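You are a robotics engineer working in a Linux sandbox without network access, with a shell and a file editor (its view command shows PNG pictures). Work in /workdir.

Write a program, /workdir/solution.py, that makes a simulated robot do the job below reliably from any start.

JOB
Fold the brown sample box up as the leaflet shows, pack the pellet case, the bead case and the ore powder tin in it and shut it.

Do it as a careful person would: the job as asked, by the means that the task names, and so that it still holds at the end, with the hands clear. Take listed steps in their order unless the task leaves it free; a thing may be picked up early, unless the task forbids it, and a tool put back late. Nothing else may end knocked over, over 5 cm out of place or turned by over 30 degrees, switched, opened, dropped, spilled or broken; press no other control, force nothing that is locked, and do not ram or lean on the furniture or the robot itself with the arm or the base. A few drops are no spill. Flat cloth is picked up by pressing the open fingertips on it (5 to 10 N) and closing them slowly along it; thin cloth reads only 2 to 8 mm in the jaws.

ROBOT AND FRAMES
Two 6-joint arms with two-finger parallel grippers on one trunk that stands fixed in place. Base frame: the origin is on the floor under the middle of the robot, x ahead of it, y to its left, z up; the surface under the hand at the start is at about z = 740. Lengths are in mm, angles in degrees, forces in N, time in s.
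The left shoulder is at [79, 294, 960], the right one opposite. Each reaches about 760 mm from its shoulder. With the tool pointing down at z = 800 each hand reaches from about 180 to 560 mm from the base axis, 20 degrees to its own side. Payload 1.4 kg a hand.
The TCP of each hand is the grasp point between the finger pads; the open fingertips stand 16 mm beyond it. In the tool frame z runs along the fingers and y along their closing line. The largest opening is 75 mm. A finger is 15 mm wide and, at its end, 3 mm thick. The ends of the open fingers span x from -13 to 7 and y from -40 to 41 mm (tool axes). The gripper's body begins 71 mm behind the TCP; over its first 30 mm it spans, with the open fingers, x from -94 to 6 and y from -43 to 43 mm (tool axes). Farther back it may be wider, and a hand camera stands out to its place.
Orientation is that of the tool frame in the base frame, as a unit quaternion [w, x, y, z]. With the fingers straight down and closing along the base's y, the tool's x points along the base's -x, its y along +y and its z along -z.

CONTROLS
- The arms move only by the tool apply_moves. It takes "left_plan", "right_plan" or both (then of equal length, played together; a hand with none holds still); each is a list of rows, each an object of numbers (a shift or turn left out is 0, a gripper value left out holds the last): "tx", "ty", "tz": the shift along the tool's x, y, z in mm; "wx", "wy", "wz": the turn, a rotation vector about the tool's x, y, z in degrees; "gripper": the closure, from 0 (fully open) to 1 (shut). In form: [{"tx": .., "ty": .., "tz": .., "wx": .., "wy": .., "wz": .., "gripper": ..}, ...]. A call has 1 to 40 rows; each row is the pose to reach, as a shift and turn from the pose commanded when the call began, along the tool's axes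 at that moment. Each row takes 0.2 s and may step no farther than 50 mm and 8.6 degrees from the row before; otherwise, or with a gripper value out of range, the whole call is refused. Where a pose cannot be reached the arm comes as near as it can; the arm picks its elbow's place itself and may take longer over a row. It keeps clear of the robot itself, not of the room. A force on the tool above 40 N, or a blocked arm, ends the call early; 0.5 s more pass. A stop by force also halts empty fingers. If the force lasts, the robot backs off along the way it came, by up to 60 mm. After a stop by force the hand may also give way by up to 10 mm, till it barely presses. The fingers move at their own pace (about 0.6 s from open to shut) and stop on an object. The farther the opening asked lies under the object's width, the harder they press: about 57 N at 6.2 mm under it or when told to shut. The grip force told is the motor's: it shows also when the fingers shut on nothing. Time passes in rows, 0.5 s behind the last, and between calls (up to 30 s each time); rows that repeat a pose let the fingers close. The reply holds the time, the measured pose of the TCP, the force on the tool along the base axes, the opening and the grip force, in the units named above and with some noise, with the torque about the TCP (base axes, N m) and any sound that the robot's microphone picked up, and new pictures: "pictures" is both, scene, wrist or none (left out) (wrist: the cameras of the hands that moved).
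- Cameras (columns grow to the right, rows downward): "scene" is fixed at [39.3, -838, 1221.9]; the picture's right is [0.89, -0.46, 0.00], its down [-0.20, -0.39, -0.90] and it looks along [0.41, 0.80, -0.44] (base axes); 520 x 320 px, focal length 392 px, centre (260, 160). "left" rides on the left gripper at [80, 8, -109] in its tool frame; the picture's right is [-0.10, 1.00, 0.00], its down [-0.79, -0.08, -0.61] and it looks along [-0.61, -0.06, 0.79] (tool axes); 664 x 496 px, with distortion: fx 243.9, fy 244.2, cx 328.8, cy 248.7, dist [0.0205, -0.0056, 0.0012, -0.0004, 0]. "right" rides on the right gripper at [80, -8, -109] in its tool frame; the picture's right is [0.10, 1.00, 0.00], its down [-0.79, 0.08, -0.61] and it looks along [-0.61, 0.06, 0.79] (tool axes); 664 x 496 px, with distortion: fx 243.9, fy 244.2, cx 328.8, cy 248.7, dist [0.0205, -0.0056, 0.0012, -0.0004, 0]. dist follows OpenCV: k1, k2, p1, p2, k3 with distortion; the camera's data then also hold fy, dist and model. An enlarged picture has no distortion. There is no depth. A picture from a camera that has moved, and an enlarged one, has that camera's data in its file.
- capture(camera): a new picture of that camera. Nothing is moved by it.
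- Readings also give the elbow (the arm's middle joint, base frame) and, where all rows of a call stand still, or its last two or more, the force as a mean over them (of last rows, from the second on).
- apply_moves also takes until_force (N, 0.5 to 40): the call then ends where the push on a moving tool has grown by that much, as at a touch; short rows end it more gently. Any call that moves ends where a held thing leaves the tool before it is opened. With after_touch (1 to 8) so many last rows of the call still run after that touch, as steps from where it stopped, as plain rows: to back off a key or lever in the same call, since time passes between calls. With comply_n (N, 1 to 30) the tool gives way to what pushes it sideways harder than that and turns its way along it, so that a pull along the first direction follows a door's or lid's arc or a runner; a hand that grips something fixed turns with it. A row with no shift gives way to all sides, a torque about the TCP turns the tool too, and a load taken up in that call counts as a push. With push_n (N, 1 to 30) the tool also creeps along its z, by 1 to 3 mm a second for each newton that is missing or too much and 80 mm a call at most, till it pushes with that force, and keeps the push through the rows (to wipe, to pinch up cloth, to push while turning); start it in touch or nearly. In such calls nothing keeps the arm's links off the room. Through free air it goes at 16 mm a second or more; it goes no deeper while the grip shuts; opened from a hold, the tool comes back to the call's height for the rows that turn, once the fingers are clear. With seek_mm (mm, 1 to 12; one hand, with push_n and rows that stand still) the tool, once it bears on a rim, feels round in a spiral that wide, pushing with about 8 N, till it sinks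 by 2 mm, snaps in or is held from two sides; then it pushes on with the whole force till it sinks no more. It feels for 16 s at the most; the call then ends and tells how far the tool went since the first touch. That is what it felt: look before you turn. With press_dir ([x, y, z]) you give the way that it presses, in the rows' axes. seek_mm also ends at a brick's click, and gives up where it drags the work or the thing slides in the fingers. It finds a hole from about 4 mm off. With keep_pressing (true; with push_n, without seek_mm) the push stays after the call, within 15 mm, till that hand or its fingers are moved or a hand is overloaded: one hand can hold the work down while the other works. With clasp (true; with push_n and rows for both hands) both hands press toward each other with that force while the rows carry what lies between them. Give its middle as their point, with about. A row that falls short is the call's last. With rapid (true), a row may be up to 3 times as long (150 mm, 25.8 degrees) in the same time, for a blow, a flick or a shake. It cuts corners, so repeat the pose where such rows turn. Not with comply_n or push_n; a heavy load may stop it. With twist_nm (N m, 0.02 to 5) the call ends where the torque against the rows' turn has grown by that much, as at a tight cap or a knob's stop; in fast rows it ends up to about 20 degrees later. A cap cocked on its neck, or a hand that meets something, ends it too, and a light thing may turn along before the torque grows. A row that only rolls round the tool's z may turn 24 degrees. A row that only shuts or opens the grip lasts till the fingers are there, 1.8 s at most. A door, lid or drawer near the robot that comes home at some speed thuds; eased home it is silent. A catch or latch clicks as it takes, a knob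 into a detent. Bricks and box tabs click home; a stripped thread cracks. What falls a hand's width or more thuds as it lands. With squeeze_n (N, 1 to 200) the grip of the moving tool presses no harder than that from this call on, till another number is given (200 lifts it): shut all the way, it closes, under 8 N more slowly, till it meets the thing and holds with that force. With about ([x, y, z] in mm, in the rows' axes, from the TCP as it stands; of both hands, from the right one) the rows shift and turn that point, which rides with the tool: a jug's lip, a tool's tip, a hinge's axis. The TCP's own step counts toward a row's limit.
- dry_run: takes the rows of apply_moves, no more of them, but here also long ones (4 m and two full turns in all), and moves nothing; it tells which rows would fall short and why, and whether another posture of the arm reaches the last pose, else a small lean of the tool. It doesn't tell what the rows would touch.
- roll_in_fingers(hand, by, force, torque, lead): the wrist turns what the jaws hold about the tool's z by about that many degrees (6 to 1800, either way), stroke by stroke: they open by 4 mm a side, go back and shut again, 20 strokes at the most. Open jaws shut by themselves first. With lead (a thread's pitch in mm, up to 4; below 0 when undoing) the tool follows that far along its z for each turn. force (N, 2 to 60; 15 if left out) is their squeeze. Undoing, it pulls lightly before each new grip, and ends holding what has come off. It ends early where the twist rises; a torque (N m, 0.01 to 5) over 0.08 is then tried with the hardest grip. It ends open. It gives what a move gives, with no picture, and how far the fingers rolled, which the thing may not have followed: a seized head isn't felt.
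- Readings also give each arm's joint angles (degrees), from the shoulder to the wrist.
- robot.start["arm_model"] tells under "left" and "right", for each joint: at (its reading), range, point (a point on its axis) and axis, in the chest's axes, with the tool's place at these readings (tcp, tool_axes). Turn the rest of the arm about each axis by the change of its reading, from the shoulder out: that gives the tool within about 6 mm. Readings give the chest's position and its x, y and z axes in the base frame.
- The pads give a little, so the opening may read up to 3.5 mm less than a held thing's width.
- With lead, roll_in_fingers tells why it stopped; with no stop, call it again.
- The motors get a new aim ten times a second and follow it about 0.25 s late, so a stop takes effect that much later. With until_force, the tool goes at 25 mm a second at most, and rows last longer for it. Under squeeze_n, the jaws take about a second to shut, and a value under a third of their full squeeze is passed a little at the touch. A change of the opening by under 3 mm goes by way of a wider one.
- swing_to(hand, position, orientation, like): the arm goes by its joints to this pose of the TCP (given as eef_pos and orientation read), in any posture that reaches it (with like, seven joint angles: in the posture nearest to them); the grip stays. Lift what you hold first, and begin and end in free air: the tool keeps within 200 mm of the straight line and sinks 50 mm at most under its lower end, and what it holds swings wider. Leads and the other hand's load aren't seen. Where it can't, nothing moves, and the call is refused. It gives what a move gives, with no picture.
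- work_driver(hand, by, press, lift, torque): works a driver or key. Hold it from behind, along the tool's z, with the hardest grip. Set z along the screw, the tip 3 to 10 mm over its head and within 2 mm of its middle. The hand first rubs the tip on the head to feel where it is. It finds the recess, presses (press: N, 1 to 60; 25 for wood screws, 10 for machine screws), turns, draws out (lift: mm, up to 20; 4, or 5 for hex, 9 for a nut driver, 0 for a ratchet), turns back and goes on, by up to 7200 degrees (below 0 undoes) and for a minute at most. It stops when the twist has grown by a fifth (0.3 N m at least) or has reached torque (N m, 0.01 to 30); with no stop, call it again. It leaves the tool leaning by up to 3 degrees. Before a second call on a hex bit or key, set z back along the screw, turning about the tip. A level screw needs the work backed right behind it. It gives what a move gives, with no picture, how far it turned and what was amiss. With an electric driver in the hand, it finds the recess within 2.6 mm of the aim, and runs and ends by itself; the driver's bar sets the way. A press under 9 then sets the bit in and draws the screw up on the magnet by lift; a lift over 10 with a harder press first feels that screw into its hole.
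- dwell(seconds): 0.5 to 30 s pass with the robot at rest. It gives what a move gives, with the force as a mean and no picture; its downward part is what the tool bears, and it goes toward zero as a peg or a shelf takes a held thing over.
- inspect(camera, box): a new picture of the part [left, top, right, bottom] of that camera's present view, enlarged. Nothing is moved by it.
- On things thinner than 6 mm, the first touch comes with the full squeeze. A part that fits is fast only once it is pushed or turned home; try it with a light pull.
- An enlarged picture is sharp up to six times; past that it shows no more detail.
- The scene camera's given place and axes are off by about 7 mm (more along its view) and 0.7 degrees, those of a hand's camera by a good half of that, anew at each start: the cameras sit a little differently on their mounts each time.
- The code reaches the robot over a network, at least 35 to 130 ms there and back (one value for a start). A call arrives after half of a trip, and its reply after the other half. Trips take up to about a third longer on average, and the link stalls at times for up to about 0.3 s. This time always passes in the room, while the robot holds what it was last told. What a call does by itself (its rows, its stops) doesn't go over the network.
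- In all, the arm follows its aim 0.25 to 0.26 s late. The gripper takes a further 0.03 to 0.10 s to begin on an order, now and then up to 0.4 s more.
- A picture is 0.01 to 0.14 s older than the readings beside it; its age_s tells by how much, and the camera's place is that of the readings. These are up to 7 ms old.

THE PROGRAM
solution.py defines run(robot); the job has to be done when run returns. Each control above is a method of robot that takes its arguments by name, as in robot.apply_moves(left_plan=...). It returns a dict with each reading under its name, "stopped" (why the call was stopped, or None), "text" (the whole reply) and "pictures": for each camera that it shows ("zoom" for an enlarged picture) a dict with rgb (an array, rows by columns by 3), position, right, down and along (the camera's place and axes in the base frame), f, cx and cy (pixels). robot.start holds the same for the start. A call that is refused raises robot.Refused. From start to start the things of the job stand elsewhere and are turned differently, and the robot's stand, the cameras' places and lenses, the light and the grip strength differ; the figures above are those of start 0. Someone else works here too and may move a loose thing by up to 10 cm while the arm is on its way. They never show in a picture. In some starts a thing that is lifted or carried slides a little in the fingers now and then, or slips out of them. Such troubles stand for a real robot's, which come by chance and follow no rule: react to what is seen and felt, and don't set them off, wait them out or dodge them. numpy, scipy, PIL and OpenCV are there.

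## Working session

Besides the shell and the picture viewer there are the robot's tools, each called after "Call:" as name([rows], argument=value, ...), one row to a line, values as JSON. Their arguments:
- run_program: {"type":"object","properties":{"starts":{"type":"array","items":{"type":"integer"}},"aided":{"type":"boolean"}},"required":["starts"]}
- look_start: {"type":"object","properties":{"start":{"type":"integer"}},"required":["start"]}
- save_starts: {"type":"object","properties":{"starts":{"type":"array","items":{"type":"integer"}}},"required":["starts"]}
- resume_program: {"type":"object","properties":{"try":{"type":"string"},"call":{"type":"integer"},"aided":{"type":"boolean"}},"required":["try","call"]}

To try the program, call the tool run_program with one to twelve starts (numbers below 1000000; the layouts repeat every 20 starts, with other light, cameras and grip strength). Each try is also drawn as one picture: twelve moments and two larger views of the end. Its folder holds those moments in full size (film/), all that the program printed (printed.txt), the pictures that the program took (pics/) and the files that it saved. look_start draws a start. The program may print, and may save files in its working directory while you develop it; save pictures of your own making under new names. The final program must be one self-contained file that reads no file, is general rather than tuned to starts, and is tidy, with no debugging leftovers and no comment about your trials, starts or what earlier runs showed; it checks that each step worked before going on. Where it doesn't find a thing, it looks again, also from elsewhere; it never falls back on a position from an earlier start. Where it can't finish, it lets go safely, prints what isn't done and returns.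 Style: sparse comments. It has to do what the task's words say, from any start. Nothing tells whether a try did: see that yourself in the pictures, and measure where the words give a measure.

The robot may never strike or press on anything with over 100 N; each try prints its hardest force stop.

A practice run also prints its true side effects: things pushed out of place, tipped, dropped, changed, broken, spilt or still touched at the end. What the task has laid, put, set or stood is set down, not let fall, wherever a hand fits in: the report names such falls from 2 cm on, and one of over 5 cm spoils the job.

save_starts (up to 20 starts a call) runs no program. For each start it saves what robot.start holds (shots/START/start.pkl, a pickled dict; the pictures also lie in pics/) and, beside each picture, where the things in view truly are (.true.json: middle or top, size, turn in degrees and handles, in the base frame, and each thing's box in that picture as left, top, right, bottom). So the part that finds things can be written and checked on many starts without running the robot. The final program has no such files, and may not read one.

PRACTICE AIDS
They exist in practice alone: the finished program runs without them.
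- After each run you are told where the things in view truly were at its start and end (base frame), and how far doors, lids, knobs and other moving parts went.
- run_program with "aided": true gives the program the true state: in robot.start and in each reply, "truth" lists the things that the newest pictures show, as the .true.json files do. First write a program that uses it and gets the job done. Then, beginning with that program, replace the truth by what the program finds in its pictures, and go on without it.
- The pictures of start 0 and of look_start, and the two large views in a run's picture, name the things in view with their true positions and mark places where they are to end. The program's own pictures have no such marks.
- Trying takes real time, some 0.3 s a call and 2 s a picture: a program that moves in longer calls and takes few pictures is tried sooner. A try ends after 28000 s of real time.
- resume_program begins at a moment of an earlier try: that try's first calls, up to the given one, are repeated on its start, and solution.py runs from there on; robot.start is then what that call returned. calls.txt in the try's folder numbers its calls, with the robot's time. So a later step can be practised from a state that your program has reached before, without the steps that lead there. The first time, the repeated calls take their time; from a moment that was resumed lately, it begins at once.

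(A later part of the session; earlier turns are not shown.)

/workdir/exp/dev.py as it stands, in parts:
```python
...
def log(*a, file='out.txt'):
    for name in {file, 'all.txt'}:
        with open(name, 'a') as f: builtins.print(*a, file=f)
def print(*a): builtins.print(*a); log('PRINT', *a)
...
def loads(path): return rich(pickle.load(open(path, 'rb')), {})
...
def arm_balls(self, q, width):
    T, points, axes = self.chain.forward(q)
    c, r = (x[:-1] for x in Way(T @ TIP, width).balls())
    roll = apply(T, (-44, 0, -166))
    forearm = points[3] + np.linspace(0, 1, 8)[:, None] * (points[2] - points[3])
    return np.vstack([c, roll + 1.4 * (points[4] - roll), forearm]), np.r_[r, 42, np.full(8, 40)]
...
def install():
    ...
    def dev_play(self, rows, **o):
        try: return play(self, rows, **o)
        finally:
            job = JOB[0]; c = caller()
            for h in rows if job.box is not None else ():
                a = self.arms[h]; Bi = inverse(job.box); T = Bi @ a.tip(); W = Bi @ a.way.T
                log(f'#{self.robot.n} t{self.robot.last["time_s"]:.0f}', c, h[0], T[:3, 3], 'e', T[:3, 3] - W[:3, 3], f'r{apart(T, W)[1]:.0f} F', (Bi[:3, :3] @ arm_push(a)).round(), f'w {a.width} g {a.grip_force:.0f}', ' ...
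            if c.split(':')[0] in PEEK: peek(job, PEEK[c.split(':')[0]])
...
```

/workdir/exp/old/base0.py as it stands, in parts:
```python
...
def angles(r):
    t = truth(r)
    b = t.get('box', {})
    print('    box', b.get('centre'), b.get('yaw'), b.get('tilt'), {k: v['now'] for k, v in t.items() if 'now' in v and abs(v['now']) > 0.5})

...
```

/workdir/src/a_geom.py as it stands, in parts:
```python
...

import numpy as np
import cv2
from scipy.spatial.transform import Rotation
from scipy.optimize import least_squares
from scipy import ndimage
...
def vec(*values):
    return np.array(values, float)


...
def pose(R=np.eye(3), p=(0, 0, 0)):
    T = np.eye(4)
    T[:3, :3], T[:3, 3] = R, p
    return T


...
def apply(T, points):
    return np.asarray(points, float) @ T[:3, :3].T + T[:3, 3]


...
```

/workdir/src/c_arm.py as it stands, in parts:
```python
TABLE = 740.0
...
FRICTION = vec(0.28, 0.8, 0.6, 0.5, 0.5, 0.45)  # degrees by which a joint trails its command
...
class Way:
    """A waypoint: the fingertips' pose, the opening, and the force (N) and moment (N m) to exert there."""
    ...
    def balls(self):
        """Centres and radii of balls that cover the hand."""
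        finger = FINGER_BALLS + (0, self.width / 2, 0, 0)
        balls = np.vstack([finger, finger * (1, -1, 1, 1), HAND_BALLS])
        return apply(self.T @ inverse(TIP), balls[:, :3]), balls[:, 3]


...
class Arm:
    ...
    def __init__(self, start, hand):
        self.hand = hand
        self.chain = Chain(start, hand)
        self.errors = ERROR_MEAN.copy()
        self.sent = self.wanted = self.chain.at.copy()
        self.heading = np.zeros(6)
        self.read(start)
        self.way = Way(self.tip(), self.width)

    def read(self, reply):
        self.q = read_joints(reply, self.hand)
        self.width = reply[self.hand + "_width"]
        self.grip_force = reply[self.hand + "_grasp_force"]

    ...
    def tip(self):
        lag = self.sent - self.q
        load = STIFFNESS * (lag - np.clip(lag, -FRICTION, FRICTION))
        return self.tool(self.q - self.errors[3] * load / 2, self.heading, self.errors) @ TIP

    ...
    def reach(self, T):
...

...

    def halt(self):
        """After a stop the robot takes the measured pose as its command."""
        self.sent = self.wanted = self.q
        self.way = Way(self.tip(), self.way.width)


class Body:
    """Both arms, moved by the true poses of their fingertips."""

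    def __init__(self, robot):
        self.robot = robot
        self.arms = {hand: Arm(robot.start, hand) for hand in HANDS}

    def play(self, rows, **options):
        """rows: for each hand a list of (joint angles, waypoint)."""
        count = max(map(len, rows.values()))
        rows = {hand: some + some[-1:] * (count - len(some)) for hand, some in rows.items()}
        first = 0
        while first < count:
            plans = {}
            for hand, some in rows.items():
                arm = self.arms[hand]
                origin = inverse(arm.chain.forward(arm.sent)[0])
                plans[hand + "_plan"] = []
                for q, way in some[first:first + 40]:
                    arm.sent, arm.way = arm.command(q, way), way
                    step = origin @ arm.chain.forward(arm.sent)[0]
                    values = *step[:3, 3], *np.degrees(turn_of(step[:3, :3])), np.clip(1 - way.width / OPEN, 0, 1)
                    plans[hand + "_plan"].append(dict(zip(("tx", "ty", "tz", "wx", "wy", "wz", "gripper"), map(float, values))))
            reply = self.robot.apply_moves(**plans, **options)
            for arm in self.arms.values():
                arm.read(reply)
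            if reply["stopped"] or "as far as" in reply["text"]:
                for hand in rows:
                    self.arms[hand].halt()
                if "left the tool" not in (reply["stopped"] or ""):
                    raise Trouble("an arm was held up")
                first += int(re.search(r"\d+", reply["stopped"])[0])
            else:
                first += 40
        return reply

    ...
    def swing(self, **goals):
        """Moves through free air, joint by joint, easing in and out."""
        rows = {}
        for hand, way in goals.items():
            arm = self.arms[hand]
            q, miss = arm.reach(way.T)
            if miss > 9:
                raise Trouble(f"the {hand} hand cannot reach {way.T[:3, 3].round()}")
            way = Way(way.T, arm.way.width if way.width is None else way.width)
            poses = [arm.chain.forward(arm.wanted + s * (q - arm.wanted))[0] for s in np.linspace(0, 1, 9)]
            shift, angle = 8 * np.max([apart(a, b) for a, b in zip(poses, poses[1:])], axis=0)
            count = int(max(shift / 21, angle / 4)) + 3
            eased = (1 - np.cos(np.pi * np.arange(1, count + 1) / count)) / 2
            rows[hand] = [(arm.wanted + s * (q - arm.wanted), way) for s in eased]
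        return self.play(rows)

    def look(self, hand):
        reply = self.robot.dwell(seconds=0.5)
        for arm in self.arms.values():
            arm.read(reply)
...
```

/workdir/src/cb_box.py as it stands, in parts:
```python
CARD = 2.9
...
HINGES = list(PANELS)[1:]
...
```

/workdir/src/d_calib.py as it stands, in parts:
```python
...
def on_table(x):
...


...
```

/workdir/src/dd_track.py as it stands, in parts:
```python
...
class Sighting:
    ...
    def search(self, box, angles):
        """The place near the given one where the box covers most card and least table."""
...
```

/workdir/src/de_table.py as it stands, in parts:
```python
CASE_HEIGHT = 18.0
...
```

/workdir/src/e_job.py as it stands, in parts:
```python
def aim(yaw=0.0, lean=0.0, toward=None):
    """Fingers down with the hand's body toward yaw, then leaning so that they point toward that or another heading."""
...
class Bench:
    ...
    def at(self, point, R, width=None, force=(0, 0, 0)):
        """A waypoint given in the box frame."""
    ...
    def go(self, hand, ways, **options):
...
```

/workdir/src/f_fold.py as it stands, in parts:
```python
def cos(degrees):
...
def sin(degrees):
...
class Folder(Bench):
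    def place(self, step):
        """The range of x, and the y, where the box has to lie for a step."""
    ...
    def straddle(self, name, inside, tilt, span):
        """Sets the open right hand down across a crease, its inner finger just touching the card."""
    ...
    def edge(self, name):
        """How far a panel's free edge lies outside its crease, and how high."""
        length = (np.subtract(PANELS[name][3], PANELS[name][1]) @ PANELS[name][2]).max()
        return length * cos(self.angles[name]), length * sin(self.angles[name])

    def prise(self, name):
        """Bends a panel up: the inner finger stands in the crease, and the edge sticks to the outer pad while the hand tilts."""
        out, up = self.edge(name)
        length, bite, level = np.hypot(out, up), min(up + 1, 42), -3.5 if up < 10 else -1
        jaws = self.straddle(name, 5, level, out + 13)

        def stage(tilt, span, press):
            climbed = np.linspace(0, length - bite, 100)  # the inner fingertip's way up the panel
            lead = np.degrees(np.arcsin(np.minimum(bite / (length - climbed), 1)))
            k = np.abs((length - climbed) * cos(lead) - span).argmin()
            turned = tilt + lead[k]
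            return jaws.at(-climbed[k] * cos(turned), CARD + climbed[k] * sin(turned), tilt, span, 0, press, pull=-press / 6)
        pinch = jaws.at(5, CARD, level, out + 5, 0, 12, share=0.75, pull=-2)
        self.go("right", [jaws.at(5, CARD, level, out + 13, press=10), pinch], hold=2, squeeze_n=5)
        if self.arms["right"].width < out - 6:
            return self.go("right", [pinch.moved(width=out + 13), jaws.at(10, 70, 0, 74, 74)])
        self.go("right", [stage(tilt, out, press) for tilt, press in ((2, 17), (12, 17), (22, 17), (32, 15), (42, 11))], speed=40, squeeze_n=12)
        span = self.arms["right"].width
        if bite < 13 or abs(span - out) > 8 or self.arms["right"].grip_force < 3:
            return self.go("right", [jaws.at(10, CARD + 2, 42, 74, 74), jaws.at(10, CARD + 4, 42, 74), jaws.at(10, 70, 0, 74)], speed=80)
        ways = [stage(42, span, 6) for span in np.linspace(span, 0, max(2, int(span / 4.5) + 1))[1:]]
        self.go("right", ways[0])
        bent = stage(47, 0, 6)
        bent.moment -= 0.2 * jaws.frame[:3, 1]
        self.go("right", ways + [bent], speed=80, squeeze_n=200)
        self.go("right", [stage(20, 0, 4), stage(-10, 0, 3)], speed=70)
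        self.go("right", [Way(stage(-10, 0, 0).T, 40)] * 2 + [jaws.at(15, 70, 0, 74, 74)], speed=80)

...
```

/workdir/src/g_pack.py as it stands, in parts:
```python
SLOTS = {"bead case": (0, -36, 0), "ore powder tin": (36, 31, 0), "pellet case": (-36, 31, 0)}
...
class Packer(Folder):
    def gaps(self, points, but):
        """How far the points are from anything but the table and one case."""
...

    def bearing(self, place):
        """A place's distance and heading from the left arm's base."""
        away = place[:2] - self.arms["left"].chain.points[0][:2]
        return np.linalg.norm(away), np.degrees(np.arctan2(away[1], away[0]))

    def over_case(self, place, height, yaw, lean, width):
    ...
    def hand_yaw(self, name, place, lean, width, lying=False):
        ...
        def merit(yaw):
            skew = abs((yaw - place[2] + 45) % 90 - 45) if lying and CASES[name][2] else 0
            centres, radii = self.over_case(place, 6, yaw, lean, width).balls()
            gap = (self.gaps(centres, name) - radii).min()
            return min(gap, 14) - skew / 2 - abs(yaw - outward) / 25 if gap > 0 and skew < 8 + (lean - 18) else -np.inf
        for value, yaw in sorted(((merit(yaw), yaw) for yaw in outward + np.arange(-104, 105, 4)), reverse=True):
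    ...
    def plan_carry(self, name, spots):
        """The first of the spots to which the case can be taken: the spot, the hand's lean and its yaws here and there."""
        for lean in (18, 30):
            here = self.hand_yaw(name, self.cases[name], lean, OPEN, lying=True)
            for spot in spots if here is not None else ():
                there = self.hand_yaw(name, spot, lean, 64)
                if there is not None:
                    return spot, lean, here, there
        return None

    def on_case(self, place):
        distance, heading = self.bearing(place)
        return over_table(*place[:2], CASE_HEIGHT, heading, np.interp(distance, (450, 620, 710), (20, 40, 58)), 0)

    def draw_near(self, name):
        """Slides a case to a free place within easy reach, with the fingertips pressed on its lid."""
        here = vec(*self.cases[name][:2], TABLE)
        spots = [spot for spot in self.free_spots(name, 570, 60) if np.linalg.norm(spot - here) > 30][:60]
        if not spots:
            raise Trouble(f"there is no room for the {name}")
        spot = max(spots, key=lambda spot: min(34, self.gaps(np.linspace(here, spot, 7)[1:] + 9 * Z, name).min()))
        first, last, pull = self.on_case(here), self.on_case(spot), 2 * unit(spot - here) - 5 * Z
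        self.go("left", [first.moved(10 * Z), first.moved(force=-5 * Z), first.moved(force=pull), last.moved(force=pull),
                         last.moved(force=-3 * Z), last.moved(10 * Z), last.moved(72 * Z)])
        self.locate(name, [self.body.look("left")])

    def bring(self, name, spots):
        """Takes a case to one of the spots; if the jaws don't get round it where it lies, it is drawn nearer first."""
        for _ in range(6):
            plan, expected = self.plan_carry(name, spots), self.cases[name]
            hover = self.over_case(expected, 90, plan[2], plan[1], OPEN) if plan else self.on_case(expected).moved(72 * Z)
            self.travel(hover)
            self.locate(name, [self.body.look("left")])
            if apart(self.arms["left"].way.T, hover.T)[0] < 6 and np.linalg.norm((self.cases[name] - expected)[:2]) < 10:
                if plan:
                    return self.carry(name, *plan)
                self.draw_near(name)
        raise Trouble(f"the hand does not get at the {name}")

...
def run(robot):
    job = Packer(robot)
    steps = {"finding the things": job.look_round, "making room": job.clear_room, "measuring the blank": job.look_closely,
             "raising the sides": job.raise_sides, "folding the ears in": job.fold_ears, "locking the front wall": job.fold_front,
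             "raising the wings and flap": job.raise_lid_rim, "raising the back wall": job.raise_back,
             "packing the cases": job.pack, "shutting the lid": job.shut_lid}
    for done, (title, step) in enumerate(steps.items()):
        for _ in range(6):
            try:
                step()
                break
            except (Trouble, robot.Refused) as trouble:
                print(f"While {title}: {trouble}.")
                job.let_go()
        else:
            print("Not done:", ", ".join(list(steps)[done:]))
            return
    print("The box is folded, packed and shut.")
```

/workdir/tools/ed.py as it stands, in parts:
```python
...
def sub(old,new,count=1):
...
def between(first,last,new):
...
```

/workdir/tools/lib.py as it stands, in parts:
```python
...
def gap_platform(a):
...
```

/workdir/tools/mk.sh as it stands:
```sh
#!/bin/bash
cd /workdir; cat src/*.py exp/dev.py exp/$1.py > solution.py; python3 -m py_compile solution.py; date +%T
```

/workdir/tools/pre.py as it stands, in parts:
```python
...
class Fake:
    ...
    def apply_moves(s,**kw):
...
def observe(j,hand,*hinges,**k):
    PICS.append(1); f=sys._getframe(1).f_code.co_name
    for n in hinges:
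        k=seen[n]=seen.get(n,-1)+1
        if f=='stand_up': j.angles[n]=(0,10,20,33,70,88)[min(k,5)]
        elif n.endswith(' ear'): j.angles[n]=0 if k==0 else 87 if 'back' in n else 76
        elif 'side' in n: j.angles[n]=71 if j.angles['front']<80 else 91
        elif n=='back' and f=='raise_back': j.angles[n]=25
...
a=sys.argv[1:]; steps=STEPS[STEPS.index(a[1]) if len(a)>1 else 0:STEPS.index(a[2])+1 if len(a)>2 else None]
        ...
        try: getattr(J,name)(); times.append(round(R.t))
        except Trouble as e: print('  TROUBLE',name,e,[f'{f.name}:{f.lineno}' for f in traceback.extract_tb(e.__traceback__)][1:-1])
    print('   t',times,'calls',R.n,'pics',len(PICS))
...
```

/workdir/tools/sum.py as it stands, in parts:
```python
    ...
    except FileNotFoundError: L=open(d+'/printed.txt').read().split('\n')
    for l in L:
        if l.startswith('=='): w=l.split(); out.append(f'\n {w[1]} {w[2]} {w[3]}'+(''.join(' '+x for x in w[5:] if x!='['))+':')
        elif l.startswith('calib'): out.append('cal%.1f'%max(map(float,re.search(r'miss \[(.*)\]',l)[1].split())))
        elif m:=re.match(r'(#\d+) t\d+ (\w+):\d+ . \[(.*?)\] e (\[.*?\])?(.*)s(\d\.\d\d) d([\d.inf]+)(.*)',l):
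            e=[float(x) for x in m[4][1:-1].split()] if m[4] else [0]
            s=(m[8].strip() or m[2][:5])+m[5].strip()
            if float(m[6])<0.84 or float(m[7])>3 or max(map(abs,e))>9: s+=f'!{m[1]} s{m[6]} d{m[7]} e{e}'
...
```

```bash
cd /workdir && PYTHONPATH=tools python3 - <<'EOF'
from ed import *
sub('''        return length * cos(self.angles[name]), length * sin(self.angles[name])''','''        return length * cos(self.angles[name]), length * max(0, sin(self.angles[name]))''')
sub('jaws = self.straddle(name, 5, level, out + 13)','jaws = self.straddle(name, 7, level, out + 16)')
between('        pinch = jaws.at(5, CARD','        span = self.arms["right"].width\n        if bite','''        pinch = [jaws.at(7, CARD, level, out + 16, press=9), jaws.at(2, CARD, level, out, out, 9, share=0.7, pull=-1)]
        self.go("right", pinch, hold=3, squeeze_n=7.5)
        self.go("right", [stage(tilt, out, press) for tilt, press in ((0, 17), (12, 17), (22, 17), (32, 15), (42, 11))], speed=40, squeeze_n=14)
''')
sub('''        self.heading = np.zeros(6)
        self.read(start)''','''        self.heading, self.checks = np.zeros(6), 10
        self.read(start)''')
between('    def halt(self):','\n\nclass Body','''    def halt(self):
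        """After a stop the robot's command lies near the measured pose."""
        self.sent = self.wanted = self.q
        self.way, self.checks = Way(self.tip(), self.way.width), 0

    def recall(self):
        """In free air the readings show where the command lies."""
        self.checks += 1
        self.sent = self.sent + (self.q + FRICTION * self.heading - self.sent) / min(self.checks + 0.3, 20)
''')
sub('''            reply = self.robot.apply_moves(**plans, **options)
''','''            try:
                reply = self.robot.apply_moves(**plans, **options)
            except self.robot.Refused:
                reply = {**self.robot.dwell(seconds=0.5), "stopped": "refused"}
''')
sub('except (Trouble, robot.Refused) as','except Trouble as')
sub('''        return self.play(rows)

    def look''','''        self.play(rows)
        for hand in goals:
            self.arms[hand].recall()

    def look''')
sub('for lean in (18, 30):','for lean in (18, 30, 4):')
sub('skew < 8 + (lean - 18)','skew < max(8, lean - 10)')
sub('(450, 620, 710), (20, 40, 58)','(200, 300, 450, 620, 710), (-10, 20, 20, 40, 58)')
sub('''                a = self.arms[h]; Bi''','''                a = self.arms[h]; log(self.robot.n, c, h, *np.round(np.r_[a.q, a.sent, a.wanted, a.heading, a.way.force], 2), file='joints.txt'); Bi''')
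sub("for name in {file, 'all.txt'}:","for name in {file, 'all.txt' if file == 'out.txt' else file}:")
sub("if f=='stand_up': j.angles[n]=(0,10,20,33,70,88)[min(k,5)]","if f=='measure': j.angles[n]=(0.5,19,70,88)[min(k,3)]")
EOF
cat > tools/cover.py <<'EOF'
import sys
exec(open('/workdir/tools/vlib.py').read())
job=loads(sys.argv[1]); a=job.arms['left']; name='ore powder tin'
job.angles.update({n:89 for n in HINGES if n not in('back','lid')},back=22); job.box=on_table((395,-96,0))
for x in range(200,800,30):
    row=''
    for y in range(270,-40,-30):
        job.cases={name:vec(x,y,0)}; p=vec(x,y,TABLE)
        if not job.table[int(x/5),int((y+850)/5)] or job.gaps(p[None]+9*Z,name)[0]<28: row+='    '; continue
        plan=job.plan_carry(name,[apply(job.box,SLOTS[name])])
        w=job.over_case(p,6,plan[2],plan[1],75) if plan else job.on_case(p); q,m=a.reach(w.T)
        c,r=w.balls(); g=gap_platform(arm_balls(a,q,w.width))
        row+=(f'{plan[1]:3d}' if plan else '  d' if m<5 and (job.gaps(c,name)-r).min()>0 else '  X')+('!' if g<22 else ' ')
    if row.strip(): print(x,row)
EOF
python3 tools/cover.py runs/056_start6/state_12.pkl;  python3 tools/cover.py runs/056_start4/state_12.pkl
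```

```text
230       d   d   d   X!  X!  X!  X!  X!  X!  X!
260  18  18  18  18  18  18  18  18  18  18  18 
290  18  18  18  18  18  18  18  18  18         
320  18  18  18  18  18  18  18  18  18         
350  18  18  18  18  18  18  18  18  18         
380  18  18  18  18  18  18  18  18  18         
410  18  18  18  18  18  18  18  18  18         
440  18  18  18  18  18  18  18  18  18         
470  18  18  18  18  18  18  18  18   d         
500  18  18  18  18  18  30                     
530  18  18  18  18  18   X                     
560  18  18  18  18  30   X                     
590  18  18  18  18  30   X                     
620  18  18  18  30  30   X                     
320  18  18  18  18  18  18  18  18  18         
350  18  18  18  18  18  18  18  18  18         
380  18  18  18  18  18  18  18  18  18         
410  18  18  18  18  18  18  18  18  18         
440  18  18  18  18  18  18  18  18  18         
470  18  18  18  18  18  18  18  18  18         
500  18  18  18  18  18  18  18  18  18         
530  18  18  18  18  18  18  18  18  18  18  30 
560  18  18  18  18  18  18  18  18  18  30  30 
590  18  18  18  18  18  18  30  30  30  30   d 
620  18  18  18  30  30  30  30  30  30   d   d 
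650  30  30  30  30  30  30                     
680  30   d   d   d   d   d                     
710   d   d   d   d   d   d                     
740   d   d   d   d   d   d                     
770   d   d   d   d   d   d                     
```

```bash
cd /workdir && PYTHONPATH=tools python3 - <<'EOF'
from ed import *
sub('for lean in (18, 30, 4):','for lean in (18, 30):')
sub('skew < max(8, lean - 10)','skew < lean - 10')
between('    def on_case(','    def draw_near','''    def on_case(self, name, place):
        """The waypoint with the shut fingertips on a case's lid."""
        distance, heading = self.bearing(place)
        lean = np.interp(distance, (450, 620, 710), (20, 40, 58))
        ways = [Way(pose(R, (*place[:2], TABLE + CASE_HEIGHT)), 0)
                for R in (aim(heading, lean), aim(heading, lean + 8, heading - 50), aim(-90, 22, 180))]
        return max(ways, key=lambda way: min(5, self.room(way, name)) - round(self.arms["left"].reach(way.T)[1]))

''')
sub('self.on_case(here), self.on_case(spot)','self.on_case(name, here), self.on_case(name, spot)')
sub('self.on_case(expected)','self.on_case(name, expected)')
sub('''    def bearing(self''','''    def room(self, way, but):
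        centres, radii = way.balls()
        return (self.gaps(centres, but) - radii).min()

    def bearing(self''')
sub('''            centres, radii = self.over_case(place, 6, yaw, lean, width).balls()
            gap = (self.gaps(centres, name) - radii).min()
''','''            gap = self.room(self.over_case(place, 6, yaw, lean, width), name)
''')
EOF
sed -i 's/job.on_case(p)/job.on_case(name,p)/' tools/cover.py; python3 tools/cover.py runs/056_start6/state_12.pkl | grep -E "d|X"; python3 tools/pre.py 3,5,13,14 2>&1 | cut -c1-150
```

```text
230       d   d   d   d   d   d   d   d   d   d 
470  18  18  18  18  18  18  18  18   d         
530  18  18  18  18  18   d                     
560  18  18  18  18  30   d                     
590  18  18  18  18  30   d                     
620  18  18  18  30  30   d                     
layout 3 [ 655. -140.  740.] 315.0 295.0
    bead case -> [ 400.  -132.    38.2] lean 18
    ore powder tin -> [437.9 -64.5 105.9] lean 30
    pellet case -> [364.  -65.   99.8] lean 18
   t [19, 40, 67, 160, 268, 346, 520, 576, 642, 683] calls 260 pics 70
    raise_sides:111>stand_up:103>prise:77 miss -11
    raise_sides:111>stand_up:103>prise:78 miss -7
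    fold_front:237>roll_over:214 miss -2
    fold_front:237>roll_over:216 miss -3
    fold_front:237>roll_over:217 miss -3
    fold_front:237>roll_over:218 miss -3
    fold_front:237>roll_over:219>rise:43 miss -3
    raise_lid_rim:248>stand_up:103>prise:77 miss -6
    raise_back:265 miss -5
    raise_back:266 miss -3
    shut_lid:293 miss -5
layout 5 [ 657.5 -185.   740. ] 315.0 245.0
    pellet case -> [510.  125.   68.7] lean 18
    DRAW bead case [ 570.  200. -158.]
    bead case -> [ 400.  -132.    38.2] lean 18
    ore powder tin -> [437.9 -64.5 105.8] lean 30
    pellet case -> [364.  -65.   99.8] lean 18
   t [19, 53, 79, 172, 280, 358, 532, 589, 660, 701] calls 269 pics 74
    raise_sides:111>stand_up:103>prise:77 miss -11
    raise_sides:111>stand_up:103>prise:78 miss -7
    fold_front:237>roll_over:214 miss -2
    fold_front:237>roll_over:216 miss -3
    fold_front:237>roll_over:217 miss -3
    fold_front:237>roll_over:218 miss -3
    fold_front:237>roll_over:219>rise:43 miss -3
    raise_lid_rim:248>stand_up:103>prise:77 miss -6
    raise_back:265 miss -5
    raise_back:266 miss -3
    shut_lid:293 miss -5
layout 13 [ 507.5 -230.   740. ] 170.0 200.0
    pellet case -> [465.  110.   64.9] lean 18
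    bead case -> [ 390.2 -132.    37.4] lean 18
    ore powder tin -> [426.2 -65.   37.1] lean 18
    pellet case -> [354.2 -65.   98.9] lean 18
   t [19, 55, 82, 175, 282, 360, 564, 604, 663, 704] calls 273 pics 73
    raise_sides:111>stand_up:103>prise:77 miss -4
    raise_back:265 miss -5
    raise_back:266 miss -3
    shut_lid:293 miss -5
layout 14 [ 605. -235.  740.] 265.0 200.0
    bead case -> [315.  140.   41.9] lean 18
    ore powder tin -> [525.   80.   64.7] lean 18
    bead case -> [ 378.5 -132.    36.4] lean 18
    ore powder tin -> [414.5 -65.   40.2] lean 18
    DRAW pellet case [540. 110.  87.]
    pellet case -> [342.5 -65.   53.7] lean 18
   t [22, 72, 99, 177, 271, 349, 508, 548, 614, 655] calls 251 pics 72
    raise_sides:111>stand_up:103>prise:77 miss -5
    raise_back:265 miss -6
    raise_back:266 miss -3
    shut_lid:293 miss -5
```

```bash
cd /workdir; PYTHONPATH=tools python3 - <<'EOF'
s=open('/workdir/tools/sum.py').read()
s=s.replace("    for l in L:\n","    import numpy as np\n    E=[[float(x) for x in m[1].split()] for l in L if (m:=re.search(r':\\d+ . \\[.*?\\] e \\[(.*?)\\]',l))]; E0=np.median(E,0) if E else np.zeros(3)\n    for l in L:\n")
s=s.replace("e=[float(x) for x in m[4][1:-1].split()] if m[4] else [0]","e=[round(float(x)-y) for x,y in zip(m[4][1:-1].split(),E0)] if m[4] else [0]").replace(">9",">6").replace("<0.84","<0.8")
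s=s.replace("s=(m[8].strip() or m[2][:5])+m[5].strip()","s=(re.sub(r'(-?\\d+)\\((-?\\d+)\\)',lambda k:k[2] if abs(int(k[1])-int(k[2]))<5 else k[0],m[8].strip()) or m[2][:5])+m[5].strip()")
open('/workdir/tools/sum.py','w').write(s)
EOF
tools/mk.sh full
```

```text
06:10:31
```

Call:
run_program(starts=[20,3,13,14], aided=true)

```text
start 20: the program ran to its end; ended at 905 s after 467 calls; force stops 0; side effects: none; picture: runs/063_start20/film.png
truly, at the start (base frame, mm): brown sample box middle [387.0, -86.0, 741.0], turned -175.0 degrees; pellet case middle [370.0, 231.0, 749.0], turned 29.0 degrees; brown sample box inside top [387.0, -88.0, 743.0], turned -175.0 degrees; bead case middle [542.0, 243.0, 749.0], turned -145.0 degrees; ore powder tin middle [607.0, 152.0, 749.0], turned -128.0 degrees; brown sample box right side middle [277.0, -96.0, 741.0], turned to -0.0 degrees (shut 90.0, open 0.0); brown sample box right front ear middle [266.0, 18.0, 741.0], turned to -0.0 degrees (shut 90.0, open 0.0); brown sample box front wall middle [376.0, 29.0, 741.0], turned to -0.0 degrees (shut 90.0, open 0.0); brown sample box wall top middle [374.0, 59.0, 741.0], turned to -0.0 degrees (shut 90.0, open 0.0); brown sample box right back ear middle [288.0, -211.0, 741.0], turned to 0.0 degrees (shut 90.0, open 0.0); brown sample box inner wall middle [371.0, 88.0, 741.0], turned to -0.0 degrees (shut 90.0, open 0.0); brown sample box back wall middle [398.0, -201.0, 741.0], turned to -0.0 degrees (shut 90.0, open 0.0); brown sample box left side middle [497.0, -76.0, 741.0], turned to -0.0 degrees (shut 90.0, open 0.0); brown sample box left front ear middle [486.0, 39.0, 741.0], turned to -0.0 degrees (shut 90.0, open 0.0); brown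 sample box left back ear middle [508.0, -190.0, 741.0], turned to 0.0 degrees (shut 90.0, open 0.0); brown sample box right lid wing middle [308.0, -324.0, 741.0], turned to 0.0 degrees (shut 90.0, open 0.0)
truly, at the end (base frame, mm): brown sample box middle [419.0, 16.0, 741.0], turned -176.0 degrees; pellet case middle [386.0, 42.0, 752.0], turned 53.0 degrees; brown sample box inside top [419.0, 14.0, 743.0], turned -176.0 degrees; bead case middle [423.0, -34.0, 752.0], turned 132.0 degrees; ore powder tin middle [453.0, 43.0, 752.0], turned -35.0 degrees; brown sample box left back ear middle [479.0, -67.0, 768.0], turned to 88.7 degrees (shut 90.0, open 0.0); brown sample box left side middle [502.0, 21.0, 768.0], turned to 90.8 degrees (shut 90.0, open 0.0); brown sample box back wall middle [426.0, -92.0, 760.0], turned to 43.8 degrees (shut 90.0, open 0.0); brown sample box right back ear middle [369.0, -74.0, 769.0], turned to 88.1 degrees (shut 90.0, open 0.0); brown sample box right side middle [334.0, 10.0, 768.0], turned to 88.6 degrees (shut 90.0, open 0.0); brown sample box wall top middle [413.0, 102.0, 795.0], turned to 80.8 degrees (shut 90.0, open 0.0); brown sample box inner wall middle [413.0, 98.0, 769.0], turned to 98.3 degrees (shut 90.0, open 0.0); brown sample box lid middle [430.0, -149.0, 853.0], turned to 19.6 degrees (shut 90.0, open 0.0); brown sample box left lid wing middle [508.0, -127.0, 866.0], turned to 88.3 degrees (shut 90.0, open 0.0); brown sample box right lid wing middle [344.0, -138.0, 865.0], turned to 74.5 degrees (shut 90.0, open 0.0); brown sample box lid flap middle [431.0, -167.0, 939.0], turned to 88.3 degrees (shut 90.0, open 0.0)
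truly, parts that move: brown sample box right side turns from 90 (shut) to 0 (open) degrees: -0 at the start, -0 to 132.1 on the way, 88.6 at the end; brown sample box right front ear turns from 90 (shut) to 0 (open) degrees: -0 at the start, -0 to 150.9 on the way, 89.9 at the end; brown sample box front wall turns from 90 (shut) to 0 (open) degrees: -0 at the start, -0 to 90.5 on the way, 89.5 at the end; brown sample box wall top turns from 90 (shut) to 0 (open) degrees: -0 at the start, -0.2 to 96.4 on the way, 80.8 at the end; brown sample box right back ear turns from 90 (shut) to 0 (open) degrees: 0 at the start, -1.4 to 169.3 on the way, 88.1 at the end; brown sample box inner wall turns from 90 (shut) to 0 (open) degrees: -0 at the start, -0 to 111.3 on the way, 98.3 at the end; brown sample box back wall turns from 90 (shut) to 0 (open) degrees: -0 at the start, -1.6 to 90.6 on the way, 43.8 at the end; brown sample box left side turns from 90 (shut) to 0 (open) degrees: -0 at the start, -0 to 137.3 on the way, 90.8 at the end
While packing the cases: the left hand does not hold the bead case.
While shutting the lid: the box does not look as it should.
While shutting the lid: the left hand does not hold the front wall.
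While shutting the lid: the left hand does not hold the front wall.
While shutting the lid: the left hand does not hold the front wall.

start 3: the program ran to its end; ended at 202 s after 131 calls; force stops 0; side effects: none; picture: runs/063_start3/film.png
truly, at the start (base frame, mm): brown sample box middle [512.0, -112.0, 741.0], turned 178.0 degrees; pellet case middle [517.0, 240.0, 749.0], turned 109.0 degrees; brown sample box inside top [512.0, -113.0, 743.0], turned 178.0 degrees; bead case middle [412.0, 196.0, 749.0], turned 153.0 degrees; ore powder tin middle [668.0, 239.0, 749.0], turned 126.0 degrees; brown sample box right side middle [402.0, -108.0, 741.0], turned to -0.0 degrees (shut 90.0, open 0.0); brown sample box right back ear middle [398.0, -223.0, 741.0], turned to 0.0 degrees (shut 90.0, open 0.0); brown sample box right front ear middle [405.0, 7.0, 741.0], turned to -0.0 degrees (shut 90.0, open 0.0); brown sample box inner wall middle [518.0, 63.0, 741.0], turned to -0.0 degrees (shut 90.0, open 0.0); brown sample box wall top middle [517.0, 34.0, 741.0], turned to -0.0 degrees (shut 90.0, open 0.0); brown sample box back wall middle [508.0, -227.0, 741.0], turned to -0.0 degrees (shut 90.0, open 0.0); brown sample box front wall middle [516.0, 4.0, 741.0], turned to -0.0 degrees (shut 90.0, open 0.0); brown sample box right lid wing middle [405.0, -338.0, 741.0], turned to 0.0 degrees (shut 90.0, open 0.0); brown sample box lid middle [505.0, -338.0, 741.0], turned to 0.0 degrees (shut 90.0, open 0.0); brown sample box left side middle [623.0, -115.0, 741.0], turned to -0.0 degrees (shut 90.0, open 0.0); brown sample box left back ear middle [619.0, -230.0, 741.0], turned to 0.0 degrees (shut 90.0, open 0.0)
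truly, at the end (base frame, mm): brown sample box middle [512.0, -112.0, 741.0], turned 178.0 degrees; pellet case middle [517.0, 240.0, 749.0], turned 109.0 degrees; brown sample box inside top [512.0, -113.0, 743.0], turned 178.0 degrees; bead case middle [412.0, 196.0, 749.0], turned 153.0 degrees; ore powder tin middle [668.0, 239.0, 749.0], turned 126.0 degrees; brown sample box right front ear middle [405.0, 7.0, 741.0], turned to -0.0 degrees (shut 90.0, open 0.0); brown sample box right side middle [402.0, -108.0, 741.0], turned to -0.0 degrees (shut 90.0, open 0.0); brown sample box right lid wing middle [405.0, -338.0, 741.0], turned to 0.0 degrees (shut 90.0, open 0.0); brown sample box right back ear middle [398.0, -223.0, 741.0], turned to 0.0 degrees (shut 90.0, open 0.0); brown sample box front wall middle [516.0, 4.0, 741.0], turned to -0.0 degrees (shut 90.0, open 0.0); brown sample box wall top middle [517.0, 34.0, 741.0], turned to -0.0 degrees (shut 90.0, open 0.0); brown sample box inner wall middle [518.0, 63.0, 741.0], turned to -0.0 degrees (shut 90.0, open 0.0); brown sample box lid middle [505.0, -338.0, 741.0], turned to 0.0 degrees (shut 90.0, open 0.0); brown sample box back wall middle [508.0, -227.0, 741.0], turned to -0.0 degrees (shut 90.0, open 0.0); brown sample box lid flap middle [502.0, -444.0, 741.0], turned to 0.0 degrees (shut 90.0, open 0.0); brown sample box left lid wing middle [605.0, -344.0, 741.0], turned to 0.0 degrees (shut 90.0, open 0.0)
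truly, parts that move: brown sample box right side turns from 90 (shut) to 0 (open) degrees: -0 at the start, -0 to -0 on the way, -0 at the end; brown sample box right back ear turns from 90 (shut) to 0 (open) degrees: 0 at the start, 0 to 0 on the way, 0 at the end; brown sample box right front ear turns from 90 (shut) to 0 (open) degrees: -0 at the start, -0 to -0 on the way, -0 at the end; brown sample box inner wall turns from 90 (shut) to 0 (open) degrees: -0 at the start, -0 to -0 on the way, -0 at the end; brown sample box wall top turns from 90 (shut) to 0 (open) degrees: -0 at the start, -0 to -0 on the way, -0 at the end; brown sample box back wall turns from 90 (shut) to 0 (open) degrees: -0 at the start, -0 to -0 on the way, -0 at the end; brown sample box front wall turns from 90 (shut) to 0 (open) degrees: -0 at the start, -0 to -0 on the way, -0 at the end; brown sample box right lid wing turns from 90 (shut) to 0 (open) degrees: 0 at the start, 0 to 0 on the way, 0 at the end
While finding the things: the pictures do not agree on where the blank lies.
While finding the things: the pictures do not agree on where the blank lies.
While finding the things: the pictures do not agree on where the blank lies.
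While finding the things: the pictures do not agree on where the blank lies.
While finding the things: the pictures do not agree on where the blank lies.

start 13: the program ran to its end; ended at 1058 s after 528 calls; force stops 0; side effects: none; picture: runs/063_start13/film.png
truly, at the start (base frame, mm): brown sample box middle [319.0, -229.0, 741.0], turned 160.0 degrees; pellet case middle [269.0, 55.0, 749.0], turned 100.0 degrees; brown sample box inside top [319.0, -230.0, 743.0], turned 160.0 degrees; bead case middle [524.0, 57.0, 749.0], turned 169.0 degrees; ore powder tin middle [253.0, 132.0, 749.0], turned 76.0 degrees; brown sample box back wall middle [279.0, -337.0, 741.0], turned to -0.0 degrees (shut 90.0, open 0.0); brown sample box right side middle [215.0, -190.0, 741.0], turned to -0.0 degrees (shut 90.0, open 0.0); brown sample box left side middle [423.0, -267.0, 741.0], turned to -0.0 degrees (shut 90.0, open 0.0); brown sample box right back ear middle [175.0, -298.0, 741.0], turned to 0.0 degrees (shut 90.0, open 0.0); brown sample box left back ear middle [383.0, -375.0, 741.0], turned to 0.0 degrees (shut 90.0, open 0.0); brown sample box front wall middle [360.0, -120.0, 741.0], turned to -0.0 degrees (shut 90.0, open 0.0); brown sample box wall top middle [370.0, -92.0, 741.0], turned to -0.0 degrees (shut 90.0, open 0.0); brown sample box right front ear middle [256.0, -82.0, 741.0], turned to -0.0 degrees (shut 90.0, open 0.0); brown sample box left front ear middle [463.0, -159.0, 741.0], turned to -0.0 degrees (shut 90.0, open 0.0); brown sample box lid middle [240.0, -441.0, 741.0], turned to 0.0 degrees (shut 90.0, open 0.0); sample box leaflet middle [576.0, -230.0, 885.0], turned -90.0 degrees
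truly, at the end (base frame, mm): brown sample box middle [393.0, 18.0, 741.0], turned -168.0 degrees; pellet case middle [353.0, 24.0, 752.0], turned -132.0 degrees; brown sample box inside top [394.0, 17.0, 743.0], turned -168.0 degrees; bead case middle [400.0, -35.0, 752.0], turned 47.0 degrees; ore powder tin middle [426.0, 33.0, 752.0], turned 122.0 degrees; brown sample box left back ear middle [465.0, -55.0, 768.0], turned to 89.2 degrees (shut 90.0, open 0.0); brown sample box left side middle [475.0, 36.0, 768.0], turned to 90.5 degrees (shut 90.0, open 0.0); brown sample box back wall middle [416.0, -88.0, 760.0], turned to 43.6 degrees (shut 90.0, open 0.0); brown sample box right back ear middle [358.0, -78.0, 768.0], turned to 88.6 degrees (shut 90.0, open 0.0); brown sample box right side middle [312.0, 1.0, 768.0], turned to 90.9 degrees (shut 90.0, open 0.0); brown sample box inner wall middle [376.0, 99.0, 769.0], turned to 96.9 degrees (shut 90.0, open 0.0); brown sample box lid middle [428.0, -144.0, 853.0], turned to 19.0 degrees (shut 90.0, open 0.0); brown sample box left lid wing middle [506.0, -111.0, 865.0], turned to 81.2 degrees (shut 90.0, open 0.0); brown sample box right lid wing middle [343.0, -146.0, 865.0], turned to 79.2 degrees (shut 90.0, open 0.0); brown sample box lid flap middle [432.0, -164.0, 938.0], turned to 87.1 degrees (shut 90.0, open 0.0); sample box leaflet middle [582.0, -235.0, 885.0], turned -90.0 degrees
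truly, parts that move: brown sample box back wall turns from 90 (shut) to 0 (open) degrees: -0 at the start, -1.9 to 90.6 on the way, 43.6 at the end; brown sample box right side turns from 90 (shut) to 0 (open) degrees: -0 at the start, -0 to 136.3 on the way, 90.9 at the end; brown sample box left side turns from 90 (shut) to 0 (open) degrees: -0 at the start, -0 to 136.9 on the way, 90.5 at the end; brown sample box right back ear turns from 90 (shut) to 0 (open) degrees: 0 at the start, -1.5 to 169.7 on the way, 88.6 at the end; brown sample box left back ear turns from 90 (shut) to 0 (open) degrees: 0 at the start, -1.5 to 172 on the way, 89.2 at the end; brown sample box front wall turns from 90 (shut) to 0 (open) degrees: -0 at the start, -0 to 90.5 on the way, 89.5 at the end; brown sample box wall top turns from 90 (shut) to 0 (open) degrees: -0 at the start, -0.2 to 97 on the way, 82.3 at the end; brown sample box right front ear turns from 90 (shut) to 0 (open) degrees: -0 at the start, -1.3 to 150.2 on the way, 89.6 at the end
While shutting the lid: the box does not look as it should.
While shutting the lid: the left hand does not hold the front wall.
While shutting the lid: the left hand does not hold the front wall.
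While shutting the lid: the left hand does not hold the front wall.
While shutting the lid: the left hand does not hold the front wall.

start 14: the program ran to its end; ended at 215 s after 131 calls; force stops 0; side effects: none; picture: runs/063_start14/film.png
truly, at the start (base frame, mm): brown sample box middle [463.0, -212.0, 741.0], turned -175.0 degrees; pellet case middle [642.0, 76.0, 749.0], turned 87.0 degrees; brown sample box inside top [464.0, -214.0, 743.0], turned -175.0 degrees; bead case middle [344.0, 21.0, 749.0], turned 95.0 degrees; ore powder tin middle [525.0, 55.0, 749.0], turned 178.0 degrees; brown sample box right side middle [353.0, -221.0, 741.0], turned to -0.0 degrees (shut 90.0, open 0.0); brown sample box right back ear middle [363.0, -336.0, 741.0], turned to 0.0 degrees (shut 90.0, open 0.0); brown sample box right front ear middle [344.0, -107.0, 741.0], turned to -0.0 degrees (shut 90.0, open 0.0); clean marker middle [323.0, 450.0, 749.0], turned -90.0 degrees; brown sample box back wall middle [473.0, -328.0, 741.0], turned to -0.0 degrees (shut 90.0, open 0.0); brown sample box front wall middle [454.0, -97.0, 741.0], turned to -0.0 degrees (shut 90.0, open 0.0); brown sample box wall top middle [452.0, -67.0, 741.0], turned to -0.0 degrees (shut 90.0, open 0.0); brown sample box right lid wing middle [382.0, -449.0, 741.0], turned to 0.0 degrees (shut 90.0, open 0.0); brown sample box inner wall middle [449.0, -38.0, 741.0], turned to -0.0 degrees (shut 90.0, open 0.0); brown sample box left side middle [574.0, -203.0, 741.0], turned to -0.0 degrees (shut 90.0, open 0.0); brown sample box lid middle [482.0, -438.0, 741.0], turned to 0.0 degrees (shut 90.0, open 0.0)
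truly, at the end (base frame, mm): brown sample box middle [463.0, -212.0, 741.0], turned -175.0 degrees; pellet case middle [642.0, 76.0, 749.0], turned 87.0 degrees; brown sample box inside top [464.0, -214.0, 743.0], turned -175.0 degrees; bead case middle [344.0, 21.0, 749.0], turned 95.0 degrees; ore powder tin middle [525.0, 55.0, 749.0], turned 178.0 degrees; brown sample box inner wall middle [449.0, -38.0, 741.0], turned to -0.0 degrees (shut 90.0, open 0.0); brown sample box right front ear middle [344.0, -107.0, 741.0], turned to -0.0 degrees (shut 90.0, open 0.0); brown sample box wall top middle [452.0, -67.0, 741.0], turned to -0.0 degrees (shut 90.0, open 0.0); brown sample box right back ear middle [363.0, -336.0, 741.0], turned to 0.0 degrees (shut 90.0, open 0.0); brown sample box front wall middle [454.0, -97.0, 741.0], turned to -0.0 degrees (shut 90.0, open 0.0); brown sample box right side middle [353.0, -221.0, 741.0], turned to -0.0 degrees (shut 90.0, open 0.0); brown sample box back wall middle [473.0, -328.0, 741.0], turned to -0.0 degrees (shut 90.0, open 0.0); brown sample box right lid wing middle [382.0, -449.0, 741.0], turned to 0.0 degrees (shut 90.0, open 0.0); brown sample box lid middle [482.0, -438.0, 741.0], turned to 0.0 degrees (shut 90.0, open 0.0); brown sample box left back ear middle [583.0, -318.0, 741.0], turned to 0.0 degrees (shut 90.0, open 0.0); brown sample box left front ear middle [564.0, -89.0, 741.0], turned to -0.0 degrees (shut 90.0, open 0.0)
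truly, parts that move: brown sample box right side turns from 90 (shut) to 0 (open) degrees: -0 at the start, -0 to -0 on the way, -0 at the end; brown sample box right back ear turns from 90 (shut) to 0 (open) degrees: 0 at the start, 0 to 0 on the way, 0 at the end; brown sample box right front ear turns from 90 (shut) to 0 (open) degrees: -0 at the start, -0 to -0 on the way, -0 at the end; brown sample box back wall turns from 90 (shut) to 0 (open) degrees: -0 at the start, -0 to -0 on the way, -0 at the end; brown sample box front wall turns from 90 (shut) to 0 (open) degrees: -0 at the start, -0 to -0 on the way, -0 at the end; brown sample box wall top turns from 90 (shut) to 0 (open) degrees: -0 at the start, -0 to -0 on the way, -0 at the end; brown sample box right lid wing turns from 90 (shut) to 0 (open) degrees: 0 at the start, 0 to 0 on the way, 0 at the end; brown sample box inner wall turns from 90 (shut) to 0 (open) degrees: -0 at the start, -0 to -0 on the way, -0 at the end
While finding the things: the leaflet was not found.
While finding the things: the leaflet was not found.
While finding the things: the leaflet was not found.
While finding the things: the leaflet was not found.
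While finding the things: the leaflet was not found.
```

```bash
cd /workdir; python3 tools/sum.py
```

```text
063_start13 
 look_round #0 t0: cal0.6 pell, bead, ore, 
 clear_room #20 t29 502.5 -230. 740. ]: pell, pell, slide, slide, 
 look_closely #50 t93: cal0.8 
 raise_sides #75 t133: FS=0, FS=15, FS=74, slide, NS=1, NS=18, NS=73, 
 fold_ears #130 t246: slide, NBE=-1, NBE=89, NS=73, FBE=-1, FBE=83(89), FS=74 FBE=83(89), NFE=-1, NFE=76, NS=73, FFE=-1, FFE=77, FS=74, 
 fold_front #202 t374: FS=74, fold_, front=46 top=21 FFE=80(86), <#238 roll_over:1237 >>  ['heard: click, click']> front=90 NS=89, 
 raise_lid_rim #245 t460: slide, flap=0, flap=18, flap=73, flap=87, slide, FW=1, FW=4(18), FW=30, FW=65, FW=67, slide, FW=67, <#343 curl:1107 >> row 21 (right hand): the held thing left the tool; the commanded pose is now the measured one []> FW=75, slide, FW=75, FW=85, slide, NW=1, <#384 prise:1089 >> row 15 (right hand): the held thing left the tool; the commanded pose is now the measured one []> NW=15, NW=27, <#402 prise:1097 >>  ['the right forearm leant on something, up to 11 N']> <#403 prise:1098 >>  ['the right forearm leant on something, up to 11 N']> NW=71, NW=82, 
 raise_back #414 t810: raise, back=23, 
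 pack #430 t854: bead, <#435 carry:1432 >>  ['the left forearm leant on something, up to 6 N']> bead[1, -42], pack, ore, ore, ore, ore[37, 26], pack, pell, pell[-34, 32], pack, pell[-37, 29], bead[-1, -40], ore[36, 27], 
 shut_lid #479 t948: back=90(44) lid=36(19)!#497 s0.59 d2.6 e[52, -249, 0], back=59(44) lid=74(19) flap=14(87) FW=4(81) NW=79!#497 s0.61 d2.6 e[51, -249, 0], back=90(44) lid=111(19)!#500 s0.44 d13.1 e[51, -245, 0], back=59(44) lid=74(19) flap=10(87) FW=81 NW=84(79)!#500 s0.58 d2.2 e[50, -248, 0], back=90(44) lid=102(19)!#503 s0.16 d1.7 e[12, -108, -12], back=53(44) lid=35(19) flap=87 FW=103(81) NW=109(79)!#503 s0.25 d1.7 e[13, -108, -12], <PRINT  the box does not look as it should.> 
 shut_lid #504 t1014: <PRINT  the left hand does not hold the front wall.> 
 shut_lid #509 t1026: <PRINT  the left hand does not hold the front wall.> 
 shut_lid #514 t1035: <PRINT  the left hand does not hold the front wall.> 
 shut_lid #519 t1044: <PRINT  the left hand does not hold the front wall.> 
 shut_lid #524 t1053: <ion.py", line 1149, in check_grip> <raise Trouble(f"the {hand} hand does not hold the {what}")> <<run_path>.Trouble: the left hand does not hold the front wall> <#528 run:1500 PEEK box 393,18,12 t0 inner=97 back=44 lid=19 flap=87 FS=90 FW=81 FBE=89 NS=91 NW=79 NBE=89>
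063_start14 
 look_round #0 t0: cal6.6 cal0.4 <PRINT  the leaflet was not found.> 
 look_round #22 t36: cal10.0 cal0.7 <PRINT  the leaflet was not found.> 
 look_round #44 t71: cal1.1 <PRINT  the leaflet was not found.> 
 look_round #66 t106: cal11.3 cal1.1 <PRINT  the leaflet was not found.> 
 look_round #88 t144: cal1.0 <PRINT  the leaflet was not found.> 
 look_round #110 t180: cal1.0 <~^^^^^^> <File "solution.py", line 914, in look_round> <raise Trouble("the leaflet was not found")> <<run_path>.Trouble: the leaflet was not found> <#131 run:1500 PEEK box 463,-212,5 t0>
063_start20 
 look_round #0 t0: cal1.4 pell, bead, ore, 
 clear_room #20 t29 562.5 -130. 740. ]: slide, 
 look_closely #28 t52: cal2.9 
 raise_sides #53 t90: FS=0, FS=0, FS=17, FS=74, NS=7(1), NS=5, NS=21, NS=72, 
 fold_ears #115 t210: NBE=-1, NBE=88, NS=73, FBE=-1, FBE=89, FS=74, NFE=0, NFE=76, NS=73, FFE=-1, FFE=76, FS=74, 
 fold_front #178 t317: FS=74, fold_, front=46 top=24 FFE=77(86), <#214 roll_over:1237 >>  ['heard: click, click']> front=90 NS=89, 
 raise_lid_rim #221 t399: flap=0, flap=17, flap=73, flap=88, FW=0, FW=18, FW=73, FW=83, FW=88, slide, NW=1, NW=6, NW=12, NW=25, NW=71, NW=88(83), 
 raise_back #341 t641: raise, back=23, 
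 pack #357 t684: bead, <PRINT  the left hand does not hold the bead case.> 
 pack #366 t702: bead, bead, bead[2, -38], pack, ore!#390 e[-8, 8], ore, ore, ore[36, 35], pack, pell, pell[-28, 36], pack, pell[-31, 32], bead[2, -41], ore[36, 32], 
 shut_lid #425 t810: back=90(44) lid=35(20) NW=88(74)!#443 s0.44 d2.5 e[25, -244, 4], back=3(44) lid=106(20) flap=88 FW=44(88) NW=80(74)!#443 s0.54 d2.3 e[24, -243, 4], back=90(44) lid=112(20) NW=87(74)!#446 s0.43 d1.7 e[10, -116, 1], back=1(44) lid=107(20) flap=82(88) FW=47(88) NW=80(74)!#446 s0.52 d4.0 e[24, -243, 4], back=90(44) lid=105(20) NW=88(74)!#449 s0.21 d10.5 e[-3, -105, -9], back=74(44) lid=28(20) flap=88 FW=112(88) NW=112(74)!#449 s0.27 d12.1 e[-3, -103, -9], <PRINT  the box does not look as it should.> 
 shut_lid #450 t873: <PRINT  the left hand does not hold the front wall.> 
 shut_lid #454 t884: <PRINT  the left hand does not hold the front wall.> 
 shut_lid #458 t890: <PRINT  the left hand does not hold the front wall.> 
 shut_lid #463 t899: <ion.py", line 1149, in check_grip> <raise Trouble(f"the {hand} hand does not hold the {what}")> <<run_path>.Trouble: the left hand does not hold the front wall> <#467 run:1500 PEEK box 419,16,4 t0 inner=98 back=44 lid=20 flap=88 FS=91 FW=88 FBE=89 NS=89 NW=74 NBE=88>
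063_start3 
 look_round #0 t0: <PRINT  the pictures do not agree on where the blank lies.> 
 look_round #22 t34: cal10.6 <PRINT  the pictures do not agree on where the blank lies.> 
 look_round #44 t68: <PRINT  the pictures do not agree on where the blank lies.> 
 look_round #66 t102: cal2.7 <PRINT  the pictures do not agree on where the blank lies.> 
 look_round #88 t136: cal9.1 <PRINT  the pictures do not agree on where the blank lies.> 
 look_round #110 t170: cal2.4 <~^^^^^^> <File "solution.py", line 914, in look_round> <raise Trouble("the leaflet was not found")> <<run_path>.Trouble: the leaflet was not found> <#131 run:1500 PEEK box 512,-112,-2 t0>
```

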